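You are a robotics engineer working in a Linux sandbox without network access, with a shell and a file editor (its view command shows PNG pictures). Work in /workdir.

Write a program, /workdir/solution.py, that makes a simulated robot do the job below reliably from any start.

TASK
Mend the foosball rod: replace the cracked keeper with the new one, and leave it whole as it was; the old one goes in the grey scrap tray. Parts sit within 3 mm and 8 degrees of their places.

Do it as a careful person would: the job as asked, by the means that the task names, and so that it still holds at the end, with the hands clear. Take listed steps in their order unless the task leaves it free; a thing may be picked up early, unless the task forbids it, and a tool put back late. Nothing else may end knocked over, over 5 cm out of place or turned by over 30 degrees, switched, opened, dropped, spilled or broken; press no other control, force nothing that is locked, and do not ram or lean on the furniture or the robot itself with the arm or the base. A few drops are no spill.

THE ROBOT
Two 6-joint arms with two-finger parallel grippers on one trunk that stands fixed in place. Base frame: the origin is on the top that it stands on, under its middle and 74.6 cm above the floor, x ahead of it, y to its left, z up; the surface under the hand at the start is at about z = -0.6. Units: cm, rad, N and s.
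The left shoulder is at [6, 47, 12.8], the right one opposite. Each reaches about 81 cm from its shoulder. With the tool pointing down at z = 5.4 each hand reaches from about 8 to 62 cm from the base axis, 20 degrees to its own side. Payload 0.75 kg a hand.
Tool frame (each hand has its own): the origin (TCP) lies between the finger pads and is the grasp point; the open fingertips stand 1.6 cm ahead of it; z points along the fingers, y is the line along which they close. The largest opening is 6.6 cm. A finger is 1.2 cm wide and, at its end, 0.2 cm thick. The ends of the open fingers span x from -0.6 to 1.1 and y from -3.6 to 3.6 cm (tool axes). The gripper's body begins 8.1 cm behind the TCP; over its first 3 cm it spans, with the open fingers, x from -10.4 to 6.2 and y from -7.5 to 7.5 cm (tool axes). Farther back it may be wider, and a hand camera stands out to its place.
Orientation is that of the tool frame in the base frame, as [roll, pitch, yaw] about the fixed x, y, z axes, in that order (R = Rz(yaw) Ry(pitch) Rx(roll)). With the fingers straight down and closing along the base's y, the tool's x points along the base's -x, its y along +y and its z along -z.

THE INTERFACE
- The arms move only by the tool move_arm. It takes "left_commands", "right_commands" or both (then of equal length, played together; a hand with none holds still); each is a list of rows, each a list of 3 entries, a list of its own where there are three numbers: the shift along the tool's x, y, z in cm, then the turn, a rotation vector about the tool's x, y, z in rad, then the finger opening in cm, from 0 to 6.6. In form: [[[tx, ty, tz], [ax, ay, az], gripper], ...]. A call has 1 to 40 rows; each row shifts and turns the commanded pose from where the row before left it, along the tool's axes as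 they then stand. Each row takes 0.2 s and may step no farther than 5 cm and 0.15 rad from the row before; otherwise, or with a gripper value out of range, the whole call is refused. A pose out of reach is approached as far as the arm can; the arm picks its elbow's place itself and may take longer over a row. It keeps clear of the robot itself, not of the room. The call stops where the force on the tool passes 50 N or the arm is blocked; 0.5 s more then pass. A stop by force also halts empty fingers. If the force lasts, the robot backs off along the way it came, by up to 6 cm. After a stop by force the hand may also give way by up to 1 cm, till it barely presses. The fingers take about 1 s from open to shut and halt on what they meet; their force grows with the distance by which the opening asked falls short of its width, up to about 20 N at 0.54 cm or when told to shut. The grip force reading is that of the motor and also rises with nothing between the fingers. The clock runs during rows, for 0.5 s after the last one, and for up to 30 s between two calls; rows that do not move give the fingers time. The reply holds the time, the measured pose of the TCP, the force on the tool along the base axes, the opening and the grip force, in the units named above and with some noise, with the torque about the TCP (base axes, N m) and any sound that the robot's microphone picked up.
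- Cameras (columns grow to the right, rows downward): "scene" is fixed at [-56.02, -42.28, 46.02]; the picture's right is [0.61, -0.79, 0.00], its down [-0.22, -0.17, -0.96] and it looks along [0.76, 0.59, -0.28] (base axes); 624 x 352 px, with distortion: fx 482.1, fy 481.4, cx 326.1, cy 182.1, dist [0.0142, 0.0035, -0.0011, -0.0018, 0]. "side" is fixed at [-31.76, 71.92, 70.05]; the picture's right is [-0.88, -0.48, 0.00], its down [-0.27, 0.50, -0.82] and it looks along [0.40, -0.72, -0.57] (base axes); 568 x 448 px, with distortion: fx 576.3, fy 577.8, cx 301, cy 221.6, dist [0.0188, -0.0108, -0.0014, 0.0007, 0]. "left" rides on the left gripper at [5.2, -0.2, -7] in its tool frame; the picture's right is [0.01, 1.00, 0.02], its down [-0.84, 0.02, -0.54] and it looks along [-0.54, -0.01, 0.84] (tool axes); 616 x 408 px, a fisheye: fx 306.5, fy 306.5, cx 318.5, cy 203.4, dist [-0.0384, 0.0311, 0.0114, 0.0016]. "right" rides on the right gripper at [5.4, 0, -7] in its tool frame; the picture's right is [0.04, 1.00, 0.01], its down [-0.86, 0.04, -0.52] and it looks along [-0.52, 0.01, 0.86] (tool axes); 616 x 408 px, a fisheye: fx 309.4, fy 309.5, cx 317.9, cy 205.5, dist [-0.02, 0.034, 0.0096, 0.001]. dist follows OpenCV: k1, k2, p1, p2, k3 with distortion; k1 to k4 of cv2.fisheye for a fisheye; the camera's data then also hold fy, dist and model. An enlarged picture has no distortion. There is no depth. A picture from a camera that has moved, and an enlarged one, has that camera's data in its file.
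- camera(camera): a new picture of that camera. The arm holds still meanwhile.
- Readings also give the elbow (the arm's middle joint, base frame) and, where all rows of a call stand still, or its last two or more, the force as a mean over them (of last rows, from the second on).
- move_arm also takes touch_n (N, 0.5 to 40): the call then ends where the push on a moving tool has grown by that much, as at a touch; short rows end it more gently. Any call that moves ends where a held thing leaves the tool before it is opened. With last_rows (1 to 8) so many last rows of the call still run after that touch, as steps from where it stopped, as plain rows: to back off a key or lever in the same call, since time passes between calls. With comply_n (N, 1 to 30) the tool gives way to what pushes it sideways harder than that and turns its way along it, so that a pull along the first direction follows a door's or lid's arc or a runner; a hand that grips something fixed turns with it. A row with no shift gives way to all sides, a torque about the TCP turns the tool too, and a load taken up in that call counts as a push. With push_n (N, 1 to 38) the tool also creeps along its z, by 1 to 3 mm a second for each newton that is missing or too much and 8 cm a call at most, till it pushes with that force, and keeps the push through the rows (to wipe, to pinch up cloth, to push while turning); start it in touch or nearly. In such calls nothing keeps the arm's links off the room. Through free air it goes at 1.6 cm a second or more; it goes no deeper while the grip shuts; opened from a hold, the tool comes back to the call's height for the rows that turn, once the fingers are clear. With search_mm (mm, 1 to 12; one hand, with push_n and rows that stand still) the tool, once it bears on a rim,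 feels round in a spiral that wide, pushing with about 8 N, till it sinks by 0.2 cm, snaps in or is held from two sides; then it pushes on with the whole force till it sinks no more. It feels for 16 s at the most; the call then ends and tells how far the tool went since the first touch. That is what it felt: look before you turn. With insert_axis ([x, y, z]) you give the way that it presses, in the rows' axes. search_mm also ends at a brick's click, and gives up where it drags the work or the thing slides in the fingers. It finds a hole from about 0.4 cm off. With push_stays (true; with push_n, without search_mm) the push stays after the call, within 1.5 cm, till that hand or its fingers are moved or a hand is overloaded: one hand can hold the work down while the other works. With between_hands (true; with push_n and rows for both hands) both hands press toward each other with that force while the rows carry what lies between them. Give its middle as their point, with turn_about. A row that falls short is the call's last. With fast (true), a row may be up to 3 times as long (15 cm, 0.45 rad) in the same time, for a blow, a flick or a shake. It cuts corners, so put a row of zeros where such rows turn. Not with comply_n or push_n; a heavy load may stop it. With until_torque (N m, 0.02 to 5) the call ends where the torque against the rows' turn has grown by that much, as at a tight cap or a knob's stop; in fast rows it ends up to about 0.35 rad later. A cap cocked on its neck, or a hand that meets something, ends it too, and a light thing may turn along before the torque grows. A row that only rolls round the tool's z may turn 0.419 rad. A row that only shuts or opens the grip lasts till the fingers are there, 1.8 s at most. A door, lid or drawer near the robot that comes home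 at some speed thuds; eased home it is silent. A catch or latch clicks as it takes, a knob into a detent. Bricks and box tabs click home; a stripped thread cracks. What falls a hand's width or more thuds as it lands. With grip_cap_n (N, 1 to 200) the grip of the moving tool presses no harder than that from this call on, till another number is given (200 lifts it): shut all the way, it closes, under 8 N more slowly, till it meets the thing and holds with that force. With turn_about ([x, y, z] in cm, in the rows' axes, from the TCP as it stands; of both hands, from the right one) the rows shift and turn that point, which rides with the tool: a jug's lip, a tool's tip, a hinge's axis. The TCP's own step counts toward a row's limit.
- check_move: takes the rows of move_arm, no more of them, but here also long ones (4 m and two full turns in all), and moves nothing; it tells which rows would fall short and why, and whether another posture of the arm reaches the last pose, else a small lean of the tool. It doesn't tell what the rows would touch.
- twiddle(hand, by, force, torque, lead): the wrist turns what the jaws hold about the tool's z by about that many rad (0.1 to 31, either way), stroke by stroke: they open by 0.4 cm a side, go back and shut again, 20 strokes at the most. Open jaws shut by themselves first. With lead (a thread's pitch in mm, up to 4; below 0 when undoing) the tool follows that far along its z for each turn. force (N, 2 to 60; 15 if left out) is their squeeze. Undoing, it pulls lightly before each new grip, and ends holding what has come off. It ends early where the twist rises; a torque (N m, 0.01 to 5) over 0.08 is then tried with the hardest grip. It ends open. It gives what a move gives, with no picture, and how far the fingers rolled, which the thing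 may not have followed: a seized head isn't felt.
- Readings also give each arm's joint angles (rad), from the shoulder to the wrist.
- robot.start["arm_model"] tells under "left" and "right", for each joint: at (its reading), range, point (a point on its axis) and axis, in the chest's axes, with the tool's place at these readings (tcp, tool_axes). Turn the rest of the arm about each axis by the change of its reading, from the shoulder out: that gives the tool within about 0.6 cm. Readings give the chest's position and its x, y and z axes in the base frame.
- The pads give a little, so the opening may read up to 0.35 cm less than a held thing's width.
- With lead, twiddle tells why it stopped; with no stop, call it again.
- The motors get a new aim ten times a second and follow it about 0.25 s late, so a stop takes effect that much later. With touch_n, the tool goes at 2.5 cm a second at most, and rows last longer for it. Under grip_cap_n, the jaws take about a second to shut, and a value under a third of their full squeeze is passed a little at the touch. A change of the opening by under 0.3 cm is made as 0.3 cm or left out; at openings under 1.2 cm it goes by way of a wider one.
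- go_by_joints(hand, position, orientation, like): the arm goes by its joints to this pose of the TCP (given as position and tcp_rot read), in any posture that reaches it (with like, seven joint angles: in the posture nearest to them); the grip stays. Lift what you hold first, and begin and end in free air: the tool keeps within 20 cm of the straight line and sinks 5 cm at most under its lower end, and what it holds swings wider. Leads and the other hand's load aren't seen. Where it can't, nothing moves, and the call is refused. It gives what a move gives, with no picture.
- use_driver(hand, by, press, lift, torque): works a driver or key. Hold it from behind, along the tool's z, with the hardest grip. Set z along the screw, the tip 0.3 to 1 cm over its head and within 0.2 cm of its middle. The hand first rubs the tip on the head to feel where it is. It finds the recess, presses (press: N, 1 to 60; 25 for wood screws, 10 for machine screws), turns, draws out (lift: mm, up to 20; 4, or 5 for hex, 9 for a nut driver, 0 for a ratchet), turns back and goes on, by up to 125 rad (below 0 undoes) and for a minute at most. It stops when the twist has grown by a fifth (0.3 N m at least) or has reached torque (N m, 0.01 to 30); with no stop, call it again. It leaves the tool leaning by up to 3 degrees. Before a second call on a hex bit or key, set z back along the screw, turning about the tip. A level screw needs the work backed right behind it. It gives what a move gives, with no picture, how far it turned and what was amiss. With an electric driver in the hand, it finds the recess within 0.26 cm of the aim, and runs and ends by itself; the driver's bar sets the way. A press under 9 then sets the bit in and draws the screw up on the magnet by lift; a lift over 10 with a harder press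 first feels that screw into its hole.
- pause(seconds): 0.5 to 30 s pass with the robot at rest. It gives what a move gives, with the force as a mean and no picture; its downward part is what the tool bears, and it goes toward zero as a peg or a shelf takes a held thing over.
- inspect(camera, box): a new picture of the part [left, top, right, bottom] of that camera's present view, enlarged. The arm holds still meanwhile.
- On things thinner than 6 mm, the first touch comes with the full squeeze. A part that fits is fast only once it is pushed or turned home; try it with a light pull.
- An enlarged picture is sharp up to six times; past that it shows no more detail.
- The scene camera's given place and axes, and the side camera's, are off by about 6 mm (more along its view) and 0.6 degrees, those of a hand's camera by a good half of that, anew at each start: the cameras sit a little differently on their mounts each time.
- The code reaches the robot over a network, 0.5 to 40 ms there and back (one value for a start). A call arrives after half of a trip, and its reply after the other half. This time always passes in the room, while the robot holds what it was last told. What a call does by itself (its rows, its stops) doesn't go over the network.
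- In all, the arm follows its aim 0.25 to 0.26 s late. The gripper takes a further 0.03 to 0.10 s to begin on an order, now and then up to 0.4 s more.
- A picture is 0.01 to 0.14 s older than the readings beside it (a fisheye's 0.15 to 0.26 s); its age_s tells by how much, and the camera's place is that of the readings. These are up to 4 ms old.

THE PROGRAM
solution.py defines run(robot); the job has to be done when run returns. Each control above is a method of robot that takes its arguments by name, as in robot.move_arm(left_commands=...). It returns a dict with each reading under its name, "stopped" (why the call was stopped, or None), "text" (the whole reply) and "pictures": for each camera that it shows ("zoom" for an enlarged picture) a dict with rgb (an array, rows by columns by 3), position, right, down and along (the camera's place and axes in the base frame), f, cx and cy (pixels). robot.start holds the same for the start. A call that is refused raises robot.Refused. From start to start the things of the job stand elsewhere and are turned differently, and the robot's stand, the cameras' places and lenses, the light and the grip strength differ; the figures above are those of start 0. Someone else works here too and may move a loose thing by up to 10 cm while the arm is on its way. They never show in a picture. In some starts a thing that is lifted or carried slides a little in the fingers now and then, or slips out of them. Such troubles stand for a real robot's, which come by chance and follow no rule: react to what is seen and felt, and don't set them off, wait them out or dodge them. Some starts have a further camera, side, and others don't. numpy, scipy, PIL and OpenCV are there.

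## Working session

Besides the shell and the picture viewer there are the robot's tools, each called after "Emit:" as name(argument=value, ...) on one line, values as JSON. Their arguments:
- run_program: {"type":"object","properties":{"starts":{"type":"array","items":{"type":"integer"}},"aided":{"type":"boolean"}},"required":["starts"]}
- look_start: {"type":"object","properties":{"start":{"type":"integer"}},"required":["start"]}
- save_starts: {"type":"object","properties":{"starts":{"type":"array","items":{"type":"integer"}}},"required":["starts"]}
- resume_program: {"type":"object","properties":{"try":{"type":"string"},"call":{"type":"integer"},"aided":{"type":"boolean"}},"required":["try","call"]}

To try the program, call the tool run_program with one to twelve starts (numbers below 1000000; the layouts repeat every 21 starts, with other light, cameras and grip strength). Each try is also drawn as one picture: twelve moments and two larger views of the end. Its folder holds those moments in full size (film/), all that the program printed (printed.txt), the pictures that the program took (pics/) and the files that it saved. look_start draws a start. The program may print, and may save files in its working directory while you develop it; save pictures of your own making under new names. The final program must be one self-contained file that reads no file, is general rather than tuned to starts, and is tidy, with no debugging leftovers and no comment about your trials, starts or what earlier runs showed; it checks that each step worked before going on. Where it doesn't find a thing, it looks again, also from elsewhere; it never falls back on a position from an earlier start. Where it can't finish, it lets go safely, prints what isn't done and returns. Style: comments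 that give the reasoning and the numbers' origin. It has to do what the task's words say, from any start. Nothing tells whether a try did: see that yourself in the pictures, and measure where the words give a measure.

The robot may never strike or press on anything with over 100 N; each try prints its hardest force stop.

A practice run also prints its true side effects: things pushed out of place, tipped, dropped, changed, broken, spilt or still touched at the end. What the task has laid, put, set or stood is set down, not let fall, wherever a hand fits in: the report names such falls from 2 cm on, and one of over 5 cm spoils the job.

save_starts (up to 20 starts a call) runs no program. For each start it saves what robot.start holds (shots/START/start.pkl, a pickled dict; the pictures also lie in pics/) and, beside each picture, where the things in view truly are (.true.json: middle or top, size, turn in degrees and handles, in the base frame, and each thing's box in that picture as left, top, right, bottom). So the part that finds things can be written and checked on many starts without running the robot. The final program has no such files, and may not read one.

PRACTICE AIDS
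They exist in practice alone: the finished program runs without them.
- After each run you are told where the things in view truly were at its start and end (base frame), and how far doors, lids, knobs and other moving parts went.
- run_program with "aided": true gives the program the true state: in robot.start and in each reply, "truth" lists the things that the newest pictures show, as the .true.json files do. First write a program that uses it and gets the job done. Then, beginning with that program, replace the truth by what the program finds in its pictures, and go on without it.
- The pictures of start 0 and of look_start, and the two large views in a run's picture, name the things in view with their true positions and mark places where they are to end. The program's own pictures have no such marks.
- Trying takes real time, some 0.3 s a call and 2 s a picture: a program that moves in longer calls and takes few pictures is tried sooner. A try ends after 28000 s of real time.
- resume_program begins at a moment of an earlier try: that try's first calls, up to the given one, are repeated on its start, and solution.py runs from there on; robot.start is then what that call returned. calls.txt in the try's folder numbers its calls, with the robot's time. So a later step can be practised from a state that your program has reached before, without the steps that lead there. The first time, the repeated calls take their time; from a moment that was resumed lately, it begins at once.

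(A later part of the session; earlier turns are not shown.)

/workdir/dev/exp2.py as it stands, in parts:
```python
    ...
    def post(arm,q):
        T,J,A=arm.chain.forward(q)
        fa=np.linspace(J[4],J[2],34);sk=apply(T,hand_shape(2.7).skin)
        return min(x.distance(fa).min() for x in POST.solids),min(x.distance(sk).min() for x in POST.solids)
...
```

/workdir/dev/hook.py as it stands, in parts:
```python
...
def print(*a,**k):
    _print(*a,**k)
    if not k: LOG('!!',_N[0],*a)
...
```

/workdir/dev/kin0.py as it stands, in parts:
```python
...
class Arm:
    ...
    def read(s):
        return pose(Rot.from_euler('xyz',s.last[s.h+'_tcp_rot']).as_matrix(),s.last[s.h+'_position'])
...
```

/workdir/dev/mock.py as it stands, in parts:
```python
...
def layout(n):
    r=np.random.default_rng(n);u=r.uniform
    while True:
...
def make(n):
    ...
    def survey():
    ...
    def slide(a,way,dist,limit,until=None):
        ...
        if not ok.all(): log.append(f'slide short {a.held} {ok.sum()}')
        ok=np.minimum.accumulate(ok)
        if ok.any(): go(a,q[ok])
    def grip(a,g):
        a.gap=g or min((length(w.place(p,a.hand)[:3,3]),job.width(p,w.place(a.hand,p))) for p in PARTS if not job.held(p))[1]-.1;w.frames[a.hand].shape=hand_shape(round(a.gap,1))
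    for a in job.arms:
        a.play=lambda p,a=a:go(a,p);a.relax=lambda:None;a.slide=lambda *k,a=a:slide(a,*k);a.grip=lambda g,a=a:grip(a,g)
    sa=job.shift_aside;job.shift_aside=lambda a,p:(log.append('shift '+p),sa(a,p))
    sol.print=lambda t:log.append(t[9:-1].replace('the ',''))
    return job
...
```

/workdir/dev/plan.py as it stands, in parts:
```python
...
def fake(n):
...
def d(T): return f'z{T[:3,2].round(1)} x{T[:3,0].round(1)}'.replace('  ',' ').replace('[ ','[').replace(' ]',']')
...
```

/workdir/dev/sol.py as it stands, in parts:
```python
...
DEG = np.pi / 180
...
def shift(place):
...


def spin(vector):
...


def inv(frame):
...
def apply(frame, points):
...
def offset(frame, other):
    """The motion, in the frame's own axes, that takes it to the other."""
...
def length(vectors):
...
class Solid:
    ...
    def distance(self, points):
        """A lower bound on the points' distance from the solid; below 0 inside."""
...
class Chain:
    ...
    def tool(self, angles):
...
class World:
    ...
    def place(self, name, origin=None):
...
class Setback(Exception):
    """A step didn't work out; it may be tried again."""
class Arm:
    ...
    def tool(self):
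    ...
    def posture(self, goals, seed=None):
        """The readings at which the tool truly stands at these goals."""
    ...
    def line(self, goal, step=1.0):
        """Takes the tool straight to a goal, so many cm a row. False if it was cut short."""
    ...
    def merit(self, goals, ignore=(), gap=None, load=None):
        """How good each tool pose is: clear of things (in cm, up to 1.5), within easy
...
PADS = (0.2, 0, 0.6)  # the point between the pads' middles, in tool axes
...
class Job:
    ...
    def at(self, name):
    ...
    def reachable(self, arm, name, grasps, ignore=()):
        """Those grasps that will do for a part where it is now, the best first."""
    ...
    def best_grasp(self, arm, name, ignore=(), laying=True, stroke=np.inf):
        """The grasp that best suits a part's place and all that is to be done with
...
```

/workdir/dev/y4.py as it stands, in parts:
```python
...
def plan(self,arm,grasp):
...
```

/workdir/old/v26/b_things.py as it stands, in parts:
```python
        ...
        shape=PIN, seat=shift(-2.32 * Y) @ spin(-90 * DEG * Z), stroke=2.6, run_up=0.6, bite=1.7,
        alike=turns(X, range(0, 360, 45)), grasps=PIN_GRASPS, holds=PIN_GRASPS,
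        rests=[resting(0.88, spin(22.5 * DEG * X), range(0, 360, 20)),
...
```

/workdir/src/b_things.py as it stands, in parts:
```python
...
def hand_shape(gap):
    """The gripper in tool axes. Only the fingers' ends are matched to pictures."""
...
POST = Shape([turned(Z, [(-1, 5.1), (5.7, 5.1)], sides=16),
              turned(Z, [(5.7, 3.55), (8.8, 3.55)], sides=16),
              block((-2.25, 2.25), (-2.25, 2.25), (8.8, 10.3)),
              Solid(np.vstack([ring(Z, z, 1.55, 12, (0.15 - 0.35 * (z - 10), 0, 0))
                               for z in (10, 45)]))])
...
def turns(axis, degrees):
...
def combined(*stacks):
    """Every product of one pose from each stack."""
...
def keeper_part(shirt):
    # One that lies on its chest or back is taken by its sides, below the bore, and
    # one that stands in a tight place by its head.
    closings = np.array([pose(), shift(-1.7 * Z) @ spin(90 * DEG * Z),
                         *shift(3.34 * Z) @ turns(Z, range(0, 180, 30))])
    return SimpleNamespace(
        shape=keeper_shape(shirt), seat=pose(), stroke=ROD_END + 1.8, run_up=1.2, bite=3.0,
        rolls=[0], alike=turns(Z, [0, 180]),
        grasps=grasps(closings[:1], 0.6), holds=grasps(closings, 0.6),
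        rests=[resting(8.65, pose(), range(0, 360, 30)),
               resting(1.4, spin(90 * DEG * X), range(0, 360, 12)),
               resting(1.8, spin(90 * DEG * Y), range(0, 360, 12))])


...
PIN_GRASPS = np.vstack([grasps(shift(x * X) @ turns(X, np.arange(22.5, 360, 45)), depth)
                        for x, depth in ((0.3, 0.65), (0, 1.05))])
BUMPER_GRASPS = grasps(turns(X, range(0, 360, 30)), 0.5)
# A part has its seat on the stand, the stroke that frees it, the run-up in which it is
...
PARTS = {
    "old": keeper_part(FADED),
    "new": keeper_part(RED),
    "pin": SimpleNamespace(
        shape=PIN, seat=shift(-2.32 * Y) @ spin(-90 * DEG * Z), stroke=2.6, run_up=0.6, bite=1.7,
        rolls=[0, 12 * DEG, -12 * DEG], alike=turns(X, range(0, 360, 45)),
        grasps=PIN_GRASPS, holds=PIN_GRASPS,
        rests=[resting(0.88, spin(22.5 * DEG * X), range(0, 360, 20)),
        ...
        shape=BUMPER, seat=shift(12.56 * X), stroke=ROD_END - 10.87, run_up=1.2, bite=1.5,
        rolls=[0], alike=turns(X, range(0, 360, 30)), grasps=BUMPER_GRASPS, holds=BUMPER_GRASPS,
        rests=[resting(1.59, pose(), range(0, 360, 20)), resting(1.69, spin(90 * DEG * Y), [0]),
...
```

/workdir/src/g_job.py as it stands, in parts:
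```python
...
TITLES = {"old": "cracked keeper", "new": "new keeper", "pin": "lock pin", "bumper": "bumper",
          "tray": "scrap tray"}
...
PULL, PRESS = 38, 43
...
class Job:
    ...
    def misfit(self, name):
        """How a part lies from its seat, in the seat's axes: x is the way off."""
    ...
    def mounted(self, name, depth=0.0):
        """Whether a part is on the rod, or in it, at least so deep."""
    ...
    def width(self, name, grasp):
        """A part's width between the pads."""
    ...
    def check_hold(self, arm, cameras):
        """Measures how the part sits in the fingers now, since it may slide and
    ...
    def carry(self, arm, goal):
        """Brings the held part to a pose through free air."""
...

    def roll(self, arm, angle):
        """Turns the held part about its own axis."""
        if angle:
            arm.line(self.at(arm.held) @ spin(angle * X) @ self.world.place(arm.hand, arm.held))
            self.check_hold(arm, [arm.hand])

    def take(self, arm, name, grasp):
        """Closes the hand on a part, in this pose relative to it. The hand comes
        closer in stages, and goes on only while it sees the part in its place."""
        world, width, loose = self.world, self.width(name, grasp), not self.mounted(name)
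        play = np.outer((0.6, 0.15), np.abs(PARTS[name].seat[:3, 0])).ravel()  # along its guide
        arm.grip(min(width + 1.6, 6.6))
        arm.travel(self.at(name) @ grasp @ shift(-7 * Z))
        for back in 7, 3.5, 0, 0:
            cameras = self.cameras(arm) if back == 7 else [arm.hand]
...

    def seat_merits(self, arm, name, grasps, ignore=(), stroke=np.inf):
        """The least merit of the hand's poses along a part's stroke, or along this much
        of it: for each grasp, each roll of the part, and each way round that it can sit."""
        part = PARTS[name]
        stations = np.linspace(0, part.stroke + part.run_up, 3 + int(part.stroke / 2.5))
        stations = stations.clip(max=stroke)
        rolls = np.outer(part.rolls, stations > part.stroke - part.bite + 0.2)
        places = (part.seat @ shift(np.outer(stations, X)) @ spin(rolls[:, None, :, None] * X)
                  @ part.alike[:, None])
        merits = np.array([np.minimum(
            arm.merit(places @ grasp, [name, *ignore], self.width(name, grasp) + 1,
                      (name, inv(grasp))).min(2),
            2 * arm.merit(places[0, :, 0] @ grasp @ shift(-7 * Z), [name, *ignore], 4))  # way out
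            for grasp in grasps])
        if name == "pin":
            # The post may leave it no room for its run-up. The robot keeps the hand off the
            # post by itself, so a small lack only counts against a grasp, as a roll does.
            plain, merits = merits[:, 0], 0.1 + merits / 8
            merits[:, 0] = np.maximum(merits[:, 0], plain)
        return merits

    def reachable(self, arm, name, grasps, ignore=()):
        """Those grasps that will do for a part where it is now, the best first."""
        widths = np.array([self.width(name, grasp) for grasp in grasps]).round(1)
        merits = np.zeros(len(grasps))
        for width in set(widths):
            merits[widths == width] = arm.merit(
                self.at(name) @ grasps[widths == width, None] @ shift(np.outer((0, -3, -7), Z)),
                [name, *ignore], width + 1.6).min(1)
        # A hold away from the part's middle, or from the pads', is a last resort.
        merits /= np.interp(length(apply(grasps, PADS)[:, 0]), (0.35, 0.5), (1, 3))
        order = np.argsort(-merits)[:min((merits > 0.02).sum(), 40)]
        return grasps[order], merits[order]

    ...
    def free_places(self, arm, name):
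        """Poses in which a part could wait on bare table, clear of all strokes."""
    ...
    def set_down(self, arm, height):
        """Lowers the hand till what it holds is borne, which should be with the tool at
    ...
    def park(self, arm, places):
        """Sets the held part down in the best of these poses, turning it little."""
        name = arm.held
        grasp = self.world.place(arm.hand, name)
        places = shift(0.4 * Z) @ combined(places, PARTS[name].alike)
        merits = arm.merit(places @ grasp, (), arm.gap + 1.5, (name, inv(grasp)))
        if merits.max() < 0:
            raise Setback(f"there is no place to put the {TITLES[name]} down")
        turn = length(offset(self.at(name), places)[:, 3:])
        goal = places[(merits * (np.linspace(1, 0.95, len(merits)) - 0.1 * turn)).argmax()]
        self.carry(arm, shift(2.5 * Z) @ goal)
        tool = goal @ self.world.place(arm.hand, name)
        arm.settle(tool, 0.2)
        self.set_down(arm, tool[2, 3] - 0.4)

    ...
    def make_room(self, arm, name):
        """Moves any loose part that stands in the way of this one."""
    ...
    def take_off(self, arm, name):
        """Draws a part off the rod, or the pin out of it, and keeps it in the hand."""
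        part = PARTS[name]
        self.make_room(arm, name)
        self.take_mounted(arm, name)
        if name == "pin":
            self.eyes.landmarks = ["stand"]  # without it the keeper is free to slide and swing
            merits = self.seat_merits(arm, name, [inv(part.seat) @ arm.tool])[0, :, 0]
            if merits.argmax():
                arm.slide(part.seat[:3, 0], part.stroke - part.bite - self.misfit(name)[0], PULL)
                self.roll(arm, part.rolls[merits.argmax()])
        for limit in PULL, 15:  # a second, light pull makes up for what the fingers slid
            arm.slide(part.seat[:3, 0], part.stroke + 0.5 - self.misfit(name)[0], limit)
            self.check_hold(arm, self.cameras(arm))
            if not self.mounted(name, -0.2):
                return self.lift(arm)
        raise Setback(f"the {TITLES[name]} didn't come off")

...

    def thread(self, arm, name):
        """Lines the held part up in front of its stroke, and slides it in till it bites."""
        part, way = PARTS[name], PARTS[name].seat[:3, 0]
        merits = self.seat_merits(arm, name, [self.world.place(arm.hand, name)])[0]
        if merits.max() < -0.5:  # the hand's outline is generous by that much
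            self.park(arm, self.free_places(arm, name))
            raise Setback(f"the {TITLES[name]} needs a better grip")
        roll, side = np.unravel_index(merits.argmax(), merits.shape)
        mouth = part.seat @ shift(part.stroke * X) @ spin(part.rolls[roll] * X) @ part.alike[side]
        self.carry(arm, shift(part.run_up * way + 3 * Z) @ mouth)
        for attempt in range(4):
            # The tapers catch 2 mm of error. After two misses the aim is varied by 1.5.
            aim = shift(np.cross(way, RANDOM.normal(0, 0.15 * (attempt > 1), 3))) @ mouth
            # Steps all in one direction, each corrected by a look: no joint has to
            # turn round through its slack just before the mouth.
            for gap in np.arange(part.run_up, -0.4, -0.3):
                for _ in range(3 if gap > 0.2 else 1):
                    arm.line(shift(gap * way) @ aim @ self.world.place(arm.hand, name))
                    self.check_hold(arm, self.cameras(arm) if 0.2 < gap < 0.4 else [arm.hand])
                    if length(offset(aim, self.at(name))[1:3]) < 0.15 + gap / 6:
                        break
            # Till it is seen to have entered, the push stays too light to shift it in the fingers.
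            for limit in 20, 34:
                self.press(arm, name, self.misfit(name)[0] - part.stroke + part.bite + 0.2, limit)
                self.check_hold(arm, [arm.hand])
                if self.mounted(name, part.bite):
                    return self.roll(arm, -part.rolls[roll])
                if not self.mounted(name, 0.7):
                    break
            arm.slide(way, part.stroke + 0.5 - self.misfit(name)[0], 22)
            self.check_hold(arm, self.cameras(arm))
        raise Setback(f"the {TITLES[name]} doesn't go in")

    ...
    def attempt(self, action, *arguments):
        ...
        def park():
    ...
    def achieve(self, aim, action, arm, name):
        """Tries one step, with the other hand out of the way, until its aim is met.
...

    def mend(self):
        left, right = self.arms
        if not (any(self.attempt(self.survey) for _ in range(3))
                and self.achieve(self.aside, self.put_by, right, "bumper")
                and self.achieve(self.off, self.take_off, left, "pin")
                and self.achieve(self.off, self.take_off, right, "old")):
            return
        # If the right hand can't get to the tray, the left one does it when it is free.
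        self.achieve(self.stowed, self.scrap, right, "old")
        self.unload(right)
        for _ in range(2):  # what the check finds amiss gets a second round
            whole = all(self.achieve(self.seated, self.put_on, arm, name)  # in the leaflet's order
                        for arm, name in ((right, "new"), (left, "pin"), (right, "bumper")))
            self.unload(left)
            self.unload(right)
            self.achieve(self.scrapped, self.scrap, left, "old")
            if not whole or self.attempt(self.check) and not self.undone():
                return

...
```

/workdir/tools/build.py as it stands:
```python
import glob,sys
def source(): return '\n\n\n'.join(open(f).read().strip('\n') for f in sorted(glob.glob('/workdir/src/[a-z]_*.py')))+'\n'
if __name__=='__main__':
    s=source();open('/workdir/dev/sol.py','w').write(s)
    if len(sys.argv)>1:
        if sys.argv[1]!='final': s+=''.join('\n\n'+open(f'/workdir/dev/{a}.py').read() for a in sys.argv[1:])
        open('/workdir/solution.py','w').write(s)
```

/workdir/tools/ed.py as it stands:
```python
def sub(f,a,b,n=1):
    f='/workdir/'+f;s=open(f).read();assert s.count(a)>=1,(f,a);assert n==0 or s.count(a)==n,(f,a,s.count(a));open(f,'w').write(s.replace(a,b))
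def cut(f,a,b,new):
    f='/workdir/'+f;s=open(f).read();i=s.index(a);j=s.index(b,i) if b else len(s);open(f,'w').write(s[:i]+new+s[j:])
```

```bash
cd /workdir/dev && export OMP_NUM_THREADS=1 && cat > z19.py <<'E'
from mock import *
import plan
from plan import d,why
job=plan.fake(12);S=job.world.place('stand');job.world.frames['bumper'].shape=None;job.world.frames['new'].shape=None;L,R=job.arms;w=job.world
def worst(T,gap):
    q=L.posture(T);o=[]
    for qq,gr in((q,0),(q+w.offsets['left'],.5)):
        sk=hand_shape(gap).skin;P=apply(L.chain.tool(qq),sk);c=np.array([x.distance(P) for x in POST.solids]);i,j=np.unravel_index(c.argmin(),c.shape);o.append(f'{c.min()+gr:.1f} s{i} {sk[j]}')
    return ' / '.join(o)
for i,(D,off,E) in enumerate(O):
    w.offsets=off;w.frames['stand'].local=E@S
    g,m=job.best_grasp(L,'pin')
    if m>0.0: continue
    print(i,'post',job.at('post')[:3,3])
    G,M=job.reachable(L,'pin',PIN_GRASPS)
    for g,m in zip(G,M):
        T=job.at('pin')@g;print('  ',f'{m:.2f}',d(T),apply(g,PADS)[0,0].round(1),worst(shift(-3.2*Y)@T,2.8))
E
python3 z19.py | sed -E 's/ +/ /g' | head -50
```

```text
1 post [-0.22 -8.93 -9.21]
 0.29 z[0.4 0.2 -0.9] x[0.1 -1. -0.2] 0.3 -0.6 s1 [1.01 1.93 0.8 ] / -0.2 s1 [0.85 1.58 1.6 ]
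 0.19 z[0.9 0.3 -0.4] x[-0.3 0.9 0.1] 0.3 -1.3 s1 [-0.44 -1.93 0.8 ] / -0.8 s1 [-0.71 -2.29 -0. ]
 0.09 z[0.4 0.2 -0.9] x[0.1 -1. -0.2] 0.1 -0.3 s1 [1.01 1.93 0.8 ] / 0.0 s1 [0.85 1.58 1.6 ]
 0.08 z[0.9 0.3 -0.4] x[-0.3 0.9 0.1] 0.2 -1.4 s1 [-0.71 -2.29 -0. ] / -0.5 s1 [-0.71 -2.29 -0. ]
3 post [ 0.04 -9.56 -9.24]
 0.42 z[0.9 0.3 -0.4] x[-0.3 0.9 0.1] 0.3 -1.2 s1 [-0.98 -2.64 -0.8 ] / -0.2 s1 [-0.98 -1.63 -0.8 ]
 0.29 z[0.4 0.2 -0.9] x[0.1 -1. -0.2] 0.3 -0.8 s1 [0.85 1.58 1.6 ] / 0.4 s1 [1.01 1.93 0.8 ]
 0.15 z[0.8 0.5 -0.3] x[-0.5 0.9 0.2] 0.3 -1.3 s1 [-0.71 -1.56 -0. ] / -0.4 s1 [-0.98 -2.64 -0.8 ]
 0.09 z[0.4 0.2 -0.9] x[0.1 -1. -0.2] 0.1 -0.6 s1 [0.85 1.58 1.6 ] / 0.7 s1 [1.01 1.93 0.8 ]
 0.09 z[0.9 0.3 -0.4] x[-0.3 0.9 0.1] 0.2 -0.9 s1 [-0.71 -1.56 -0. ] / -0.0 s1 [-0.98 -1.63 -0.8 ]
 0.07 z[0.8 0.5 -0.3] x[-0.5 0.9 0.2] 0.2 -1.2 s1 [-0.98 -2.64 -0.8 ] / -0.2 s1 [-0.98 -1.63 -0.8 ]
6 post [-0.39 -9.87 -9.22]
 0.20 z[0.4 0.2 -0.9] x[0.1 -1. -0.2] 0.3 -0.5 s1 [0.85 1.58 1.6 ] / 0.5 s1 [ 1.17 2.29 -0. ]
 0.14 z[0.9 0.3 -0.4] x[-0.3 0.9 0.1] 0.3 -1.3 s1 [-0.71 -1.56 -0. ] / -0.2 s1 [-0.98 -1.63 -0.8 ]
 0.09 z[0.4 0.2 -0.9] x[0.1 -1. -0.2] 0.1 -0.3 s1 [0.85 1.58 1.6 ] / 0.8 s1 [1.01 1.93 0.8 ]
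 0.07 z[0.9 0.3 -0.4] x[-0.3 0.9 0.1] 0.2 -1.4 s1 [-0.44 -1.93 0.8 ] / 0.0 s1 [-0.98 -1.63 -0.8 ]
13 post [ 0.07 -9.23 -9.12]
 0.24 z[0.4 0.2 -0.9] x[0.1 -1. -0.2] 0.3 -1.0 s3 [ 2.8 -3.75 -8.1 ] / 0.1 s1 [1.01 1.93 0.8 ]
 0.11 z[0.4 0.2 -0.9] x[-0.1 1. 0.2] 0.3 -1.3 s3 [-2.7 1.8 -5.5] / 0.1 s3 [-2.7 2.53 -5.5 ]
 0.09 z[0.4 0.2 -0.9] x[0.1 -1. -0.2] 0.1 -0.8 s3 [ 2.8 -3.75 -8.1 ] / 0.4 s1 [1.01 1.93 0.8 ]
 0.07 z[0.4 0.2 -0.9] x[-0.1 1. 0.2] 0.1 -1.1 s3 [-2.8 3.75 -8.1 ] / 0.5 s3 [-2.7 2.53 -5.5 ]
25 post [-0.2 -8.88 -9.2 ]
 0.30 z[0.4 0.2 -0.9] x[0.1 -1. -0.2] 0.3 -0.6 s1 [1.01 1.93 0.8 ] / -0.3 s1 [0.85 1.58 1.6 ]
 0.21 z[0.9 0.3 -0.4] x[-0.3 0.9 0.1] 0.3 -1.3 s1 [-0.44 -1.93 0.8 ] / -0.8 s1 [-0.71 -2.29 -0. ]
 0.09 z[0.4 0.2 -0.9] x[0.1 -1. -0.2] 0.1 -0.3 s1 [1.01 1.93 0.8 ] / -0.0 s1 [0.85 1.58 1.6 ]
 0.08 z[0.9 0.3 -0.4] x[-0.3 0.9 0.1] 0.2 -1.4 s1 [-0.71 -2.29 -0. ] / -0.5 s1 [-0.71 -2.29 -0. ]
26 post [-0.28 -8.97 -9.19]
 0.16 z[0.9 0.3 -0.4] x[-0.3 0.9 0.1] 0.3 -1.5 s1 [-0.98 -1.63 -0.8 ] / -0.8 s1 [-0.98 -2.64 -0.8 ]
 0.10 z[0.9 0.3 -0.4] x[-0.3 0.9 0.1] 0.2 -1.5 s1 [-0.71 -1.56 -0. ] / -0.4 s1 [-0.71 -2.29 -0. ]
 0.04 z[0.4 0.2 -0.9] x[0.1 -1. -0.2] 0.1 -0.4 s2 [ 1.17 2.29 -0. ] / 0.0 s1 [0.85 1.58 1.6 ]
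```

```bash
cd /workdir/dev && export OMP_NUM_THREADS=1 && cat > z20.py <<'E'
from mock import *
import plan
from plan import d
def table(job):
    L=job.left;job.world.frames['bumper'].shape=None;job.world.frames['new'].shape=None
    G,M=job.reachable(L,'pin',PIN_GRASPS);ss=np.arange(0,3.7,.1);o=[]
    for v in (0*X,12*Y,-12*Y,-10*X,-15*X):
        D=shift(-1.4*Y)@spin(np.outer(ss>1.15,v)*DEG)@shift(1.4*Y)
        T=(D@shift(-np.outer(ss,Y)))[None]@(PARTS['pin'].seat@G)[:,None]
        q=L.posture(T);P=apply(L.chain.tool(np.nan_to_num(q)),hand_shape(1.7).skin);c=np.min([x.distance(P).min(-1) for x in POST.solids],0)
        n=(np.minimum.accumulate(c,1)>0).sum(1);o.append(ss[n.max()-1]*(n.max()>0))
    return o
job=plan.fake(12);S=job.world.place('stand');r=[]
for D,off,E in O:
    job.world.offsets=off;job.world.frames['stand'].local=E@S;r.append(table(job))
r=np.array(r);print(r[np.argsort(r[:,0])][:14].T)
r=[];N=0
for n in range(1000,2000):
    if length(layout(n)[0][:2,3])>12: continue
    job=make(n);job.retire=lambda a:None;job.survey();job.world.frames['right'].shape=job.world.frames['right forearm'].shape=None;r.append(table(job))
r=np.array(r);print(len(r),[(r[:,c].max(1)<2.75).sum() for c in([0],[0,1,2],[0,3],[0,4],[0,1,2,3])]);print(r[np.argsort(r[:,0])][:30].T)
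E
python3 z20.py
```

```text
[[0.8 2.4 2.6 2.7 2.7 2.8 2.9 2.9 3.1 3.1 3.3 3.3 3.3 3.4]
 [0.8 1.1 1.9 1.1 1.1 1.1 1.6 1.1 1.6 1.6 3.2 2.8 3.1 2. ]
 [0.8 1.6 2.7 2.5 2.5 2.3 2.6 3.  2.8 2.8 3.5 3.2 3.4 3.2]
 [0.8 2.8 3.6 2.9 3.6 3.6 3.6 3.6 3.6 3.6 3.6 3.6 3.6 3.6]
 [0.8 3.5 3.6 3.6 3.6 3.6 3.6 3.6 3.6 3.6 3.6 3.6 3.6 3.6]]Traceback (most recent call last):
  File "/workdir/dev/z20.py", line 20, in <module>
    job=make(n);job.retire=lambda a:None;job.survey();job.world.frames['right'].shape=job.world.frames['right forearm'].shape=None;r.append(table(job))
                                                                                                                                            ~~~~~^^^^^
  File "/workdir/dev/z20.py", line 10, in table
    q=L.posture(T);P=apply(L.chain.tool(np.nan_to_num(q)),hand_shape(1.7).skin);c=np.min([x.distance(P).min(-1) for x in POST.solids],0)
  File "/workdir/dev/sol.py", line 774, in posture
    return self.chain.solve(goals, seed) - self.world.offsets[self.hand]
           ~~~~~~~~~~~~~~~~^^^^^^^^^^^^^
  File "/workdir/dev/sol.py", line 376, in solve
    if np.abs(miss).max() < 1e-3:
       ~~~~~~~~~~~~~~~~^^
    return umr_maximum(a, axis, None, out, keepdims, initial, where)
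ValueError: zero-size array to reduction operation maximum which has no identity
```

```bash
cd /workdir/dev && export OMP_NUM_THREADS=1 && python3 - <<'E'
s=open('z20.py').read()
s=s.replace(";ss=np.arange(0,3.7,.1);o=[]\n",";ss=np.arange(0,3.7,.1);o=[]\n    if not len(G): print('no grasp',job.at('post')[:2,3]);return [0]*5\n")
s=s.replace("for D,off,E in O:\n","for D,off,E in O[:1]:\n").replace("r=np.array(r);print(r[np.argsort(r[:,0])][:14].T)\n","")
open('z20.py','w').write(s)
E
timeout 560 python3 z20.py
```

```text
no grasp [-1.94 -9.08]
no grasp [-1.89 -9.07]
no grasp [-3.24 -8.86]
no grasp [-1.94 -9.79]
no grasp [-2.59 -8.92]
no grasp [-1.88 -8.82]
197 [np.int64(45), np.int64(24), np.int64(20), np.int64(19), np.int64(20)]
[[0.  0.  0.  0.  0.  0.  0.1 0.1 0.3 0.3 0.4 0.5 0.8 0.9 1.1 1.3 1.4 1.5 1.5 1.5 1.6 1.7 1.7 1.8 1.8 1.8 1.8 1.9 1.9 2. ]
 [0.  0.  0.  0.  0.  0.  0.1 0.1 0.3 0.3 0.4 0.5 0.8 0.9 1.7 1.8 2.  1.7 1.9 2.1 1.2 1.9 1.8 1.9 1.6 2.1 3.  2.  2.1 2.5]
 [0.  0.  0.  0.  0.  0.  0.1 0.1 0.3 0.3 0.4 0.5 0.8 0.9 1.1 3.5 3.6 3.6 3.6 1.1 1.3 1.4 3.6 1.8 3.6 3.6 3.6 3.6 3.6 2.5]
 [0.  0.  0.  0.  0.  0.  0.1 0.1 0.3 0.3 0.4 0.5 0.8 0.9 1.8 3.5 3.6 3.6 3.6 1.7 1.2 1.6 3.6 2.  3.6 3.6 3.6 3.5 3.6 3.6]
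 [0.  0.  0.  0.  0.  0.  0.1 0.1 0.3 0.3 0.4 0.5 0.8 0.9 1.8 3.6 3.6 3.6 3.6 2.4 2.  2.3 3.6 1.9 3.6 3.6 3.6 3.6 3.6 3.6]]
```

```bash
cd /workdir && export OMP_NUM_THREADS=1 && cat > /tmp/e.py <<'E'
import sys;sys.path.insert(0,'/workdir/tools')
from ed import *
sub('src/b_things.py','''run_up=1.2, bite=3.0,
        rolls=[0], alike=turns(Z, [0, 180]),
        grasps=grasps(closings[:1], 0.6), holds=grasps(closings, 0.6),''','''run_up=1.2, bite=3.0,
        alike=turns(Z, [0, 180]), grasps=grasps(closings[:1], 0.6), holds=grasps(closings, 0.6),''')
sub('src/b_things.py','''        rolls=[0, 12 * DEG, -12 * DEG], alike=turns(X, range(0, 360, 45)),
        grasps=PIN_GRASPS, holds=PIN_GRASPS,''','''        alike=turns(X, range(0, 360, 45)), grasps=PIN_GRASPS, holds=PIN_GRASPS,''')
sub('src/b_things.py','''        rolls=[0], alike=turns(X, range(0, 360, 30)), grasps=''','''        alike=turns(X, range(0, 360, 30)), grasps=''')
sub('src/b_things.py','''BUMPER_GRASPS =''','''# The pin's head points at the post. Where that leaves the hand too little room, the
# head is raised over the outer half of the stroke, by as much as the tapered tip allows.
RAISED = shift(-0.9 * Y) @ spin(-12 * DEG * X) @ shift(0.9 * Y)
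BUMPER_GRASPS =''')
cut('src/g_job.py','    def roll(self','    def take(self','')
cut('src/g_job.py','    def seat_merits','    def reachable','''    def seat_merits(self, arm, name, grasps, ignore=(), stroke=np.inf):
        """The least merit of the hand's poses along a part's stroke, or along this much
        of it: for each grasp, level or raised, and each way round that the part can sit."""
        part, ignore = PARTS[name], [name, *ignore]
        stations = np.linspace(0, part.stroke + part.run_up, 3 + int(part.stroke / 2.5))
        stations = stations.clip(max=stroke)
        places = part.seat @ shift(np.outer(stations, X)) @ part.alike[None, :, None]
        if name == "pin":
            outer = stations[:, None, None] > part.stroke / 2
            places = np.vstack([places, np.where(outer, RAISED @ places, places)])
        merits = np.array([np.minimum(
            arm.merit(places @ grasp, ignore, self.width(name, grasp) + 1,
                      (name, inv(grasp))).min(2),
            2 * arm.merit(places[0, :, 0] @ grasp @ shift(-7 * Z), ignore, 4))  # the way out
            for grasp in grasps])
        if name == "pin":
            # The robot keeps the hand off the post by itself, and the run-up can be cut
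            # short, so a small lack of room only counts against a grasp, as raising does.
            level, merits = merits[:, 0], 0.1 + merits / 16
            merits[:, 0] = np.maximum(merits[:, 0], level)
        return merits

''')
sub('src/g_job.py','''            merits = self.seat_merits(arm, name, [inv(part.seat) @ arm.tool])[0, :, 0]
            if merits.argmax():
                arm.slide(part.seat[:3, 0], part.stroke - part.bite - self.misfit(name)[0], PULL)
                self.roll(arm, part.rolls[merits.argmax()])
''','''            if self.seat_merits(arm, name, [inv(part.seat) @ arm.tool])[0, :, 0].argmax():
                arm.slide(way, part.stroke / 2 - self.misfit(name)[0], PULL)
                self.check_hold(arm, [arm.hand])
                if not self.mounted(name, part.bite):
                    arm.line(RAISED @ arm.tool)
                    way = RAISED[:3, :3] @ way
''')
sub('src/g_job.py','''        part = PARTS[name]
        self.make_room(arm, name)
''','''        part, way = PARTS[name], PARTS[name].seat[:3, 0]
        self.make_room(arm, name)
''')
sub('src/g_job.py','''arm.slide(part.seat[:3, 0], part.stroke + 0.5 - self.misfit(name)[0], limit)''','''arm.slide(way, part.stroke + 0.5 - self.misfit(name)[0], limit)''')
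cut('src/g_job.py','    def thread(self','        self.carry(arm, shift(part.run_up','''    def thread(self, arm, name):
        """Lines the held part up in front of its stroke, and slides it in till it bites."""
        part = PARTS[name]
        merits = self.seat_merits(arm, name, [self.world.place(arm.hand, name)])[0]
        if merits.max() < -0.4:  # the hand's outline is generous by that much
            self.park(arm, self.free_places(arm, name))
            raise Setback(f"the {TITLES[name]} needs a better grip")
        raised, side = np.unravel_index(merits.argmax(), merits.shape)
        level = part.seat @ shift(part.stroke * X)
        mouth = RAISED @ level if raised else level
        way, mouth = mouth[:3, 0], mouth @ part.alike[side]
''')
sub('src/g_job.py','''                    return self.roll(arm, -part.rolls[roll])
''','''                    return
''')
sub('src/g_job.py','''            # Till it is seen to have entered''','''            if raised:  # it is levelled as soon as the hole holds its tip
                arm.slide(-way, self.misfit(name)[0] - part.stroke + 1, 14)
                self.check_hold(arm, [arm.hand])
                arm.line(part.seat @ shift(self.misfit(name)[0] * X) @ part.alike[side]
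                         @ self.world.place(arm.hand, name))
            # Till it is seen to have entered''')
cut('src/g_job.py','''        places = shift(0.4 * Z) @ combined(places, PARTS[name].alike)
        merits = arm.merit(places @ grasp''','        turn = length(offset(self.at(name), places)','''        rests = combined(places, PARTS[name].alike)
        for height in 0.4, 1.2:  # the fingers may reach past a small part and touch down first
            places = shift(height * Z) @ rests
            merits = arm.merit(places @ grasp, (), arm.gap + 1.5, (name, inv(grasp)))
            if merits.max() > 0:
                break
        else:
            raise Setback(f"there is no place to put the {TITLES[name]} down")
''')
sub('src/g_job.py','self.set_down(arm, tool[2, 3] - 0.4)','self.set_down(arm, tool[2, 3] - height)')
cut('src/g_job.py','    def mend(self):',"        # If the right hand can't get to the tray",'''    def mend(self):
        left, right = self.arms
        if not (any(self.attempt(self.survey) for _ in range(3))
                and self.achieve(self.aside, self.put_by, right, "bumper")):
            return
        # Only if the post keeps the left hand from the pin does the right one take it.
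        helper = max(self.arms, key=lambda arm: min(self.best_grasp(arm, "pin", ["new"])[1], 0.06))
        drawn, draw = (self.off, self.take_off) if helper is left else (self.aside, self.put_by)
        if not (self.achieve(drawn, draw, helper, "pin")
                and self.achieve(self.off, self.take_off, right, "old")):
            return
''')
sub('src/g_job.py','(left, "pin"), (right, "bumper")','(helper, "pin"), (right, "bumper")')
E
python3 /tmp/e.py; python3 tools/build.py; cd dev; python3 - <<'E'
s=open('mock.py').read()
s=s.replace("    sol.print=","    to=job.take_off;job.take_off=lambda a,p:(log.append('RIGHT') if p=='pin' and a is job.right else 0,to(a,p))\n    sol.print=")
open('mock.py','w').write(s)
E
(timeout 570 python3 mock.py "[209,222]+[n for n in range(1000,1130) if length(layout(n)[0][:2,3])<11.3]" > /tmp/a.txt 2>&1 & timeout 570 python3 mock.py "[3]+[n for n in range(1130,1260) if length(layout(n)[0][:2,3])<11.3]" >/tmp/b.txt 2>&1; wait); cat /tmp/a.txt /tmp/b.txt | wc -l;  cat /tmp/a.txt /tmp/b.txt | grep -v 's $\|s shift new$' | cut -c1-260
```

```text
35
209 FAIL post [ -3.4 -10.1] new [17.2  4.8] 18s slide short pin 19; slide short pin 12 x2; slide short pin 0; slide short pin 12 x2; slide short pin 0; slide short pin 12 x2; slide short pin 0; slide short pin 12 x2; slide short pin 0; lock pin doesn't go in; 
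1004 ok post [ 0.5 -8.8] new [3.1 6.9] 15s HOLD 0.2 step>scrap>carry>travel:old 
1022 ok post [ 2.8 -9.7] new [-0.4  5.4] 22s cracked keeper needs a better grip
1027 ok post [-1.9 -9.1] new [-2.9  7.4] 24s RIGHT
1030 ok post [ 1.  -9.2] new [3.9 7.4] 15s HOLD 0.2 step>scrap>carry>travel:old 
1102 ok post [-1.4 -9.4] new [21.4 -0.6] 16s slide short pin 10; slide short pin 1 x2; lock pin didn't come off
3 ok post [ 1.2 -9.2] new [-3.2  4.5] 21s shift new; new keeper had to be moved first
1132 ok post [-1.9 -9.1] new [-0.9  4.8] 26s RIGHT; shift new
1142 FAIL post [-0.7 -9.1] new [16.5  9.6] 20s slide short pin 17; slide short pin 10 x2; slide short pin 0; slide short pin 10 x2; slide short pin 0; slide short pin 10 x2; slide short pin 0; slide short pin 10 x2; slide short pin 0; lock pin doesn't go in; s
1158 ok post [-3.1 -9.5] new [16.6  9.1] 18s slide short pin 8; slide short pin 1 x2; lock pin didn't come off
1178 ok post [ -1.1 -10.4] new [20.9 -1.9] 40s cracked keeper needs a better grip
1237 ok post [ 1.4 -9.8] new [7.4 6.7] 18s cracked keeper needs a better grip
```

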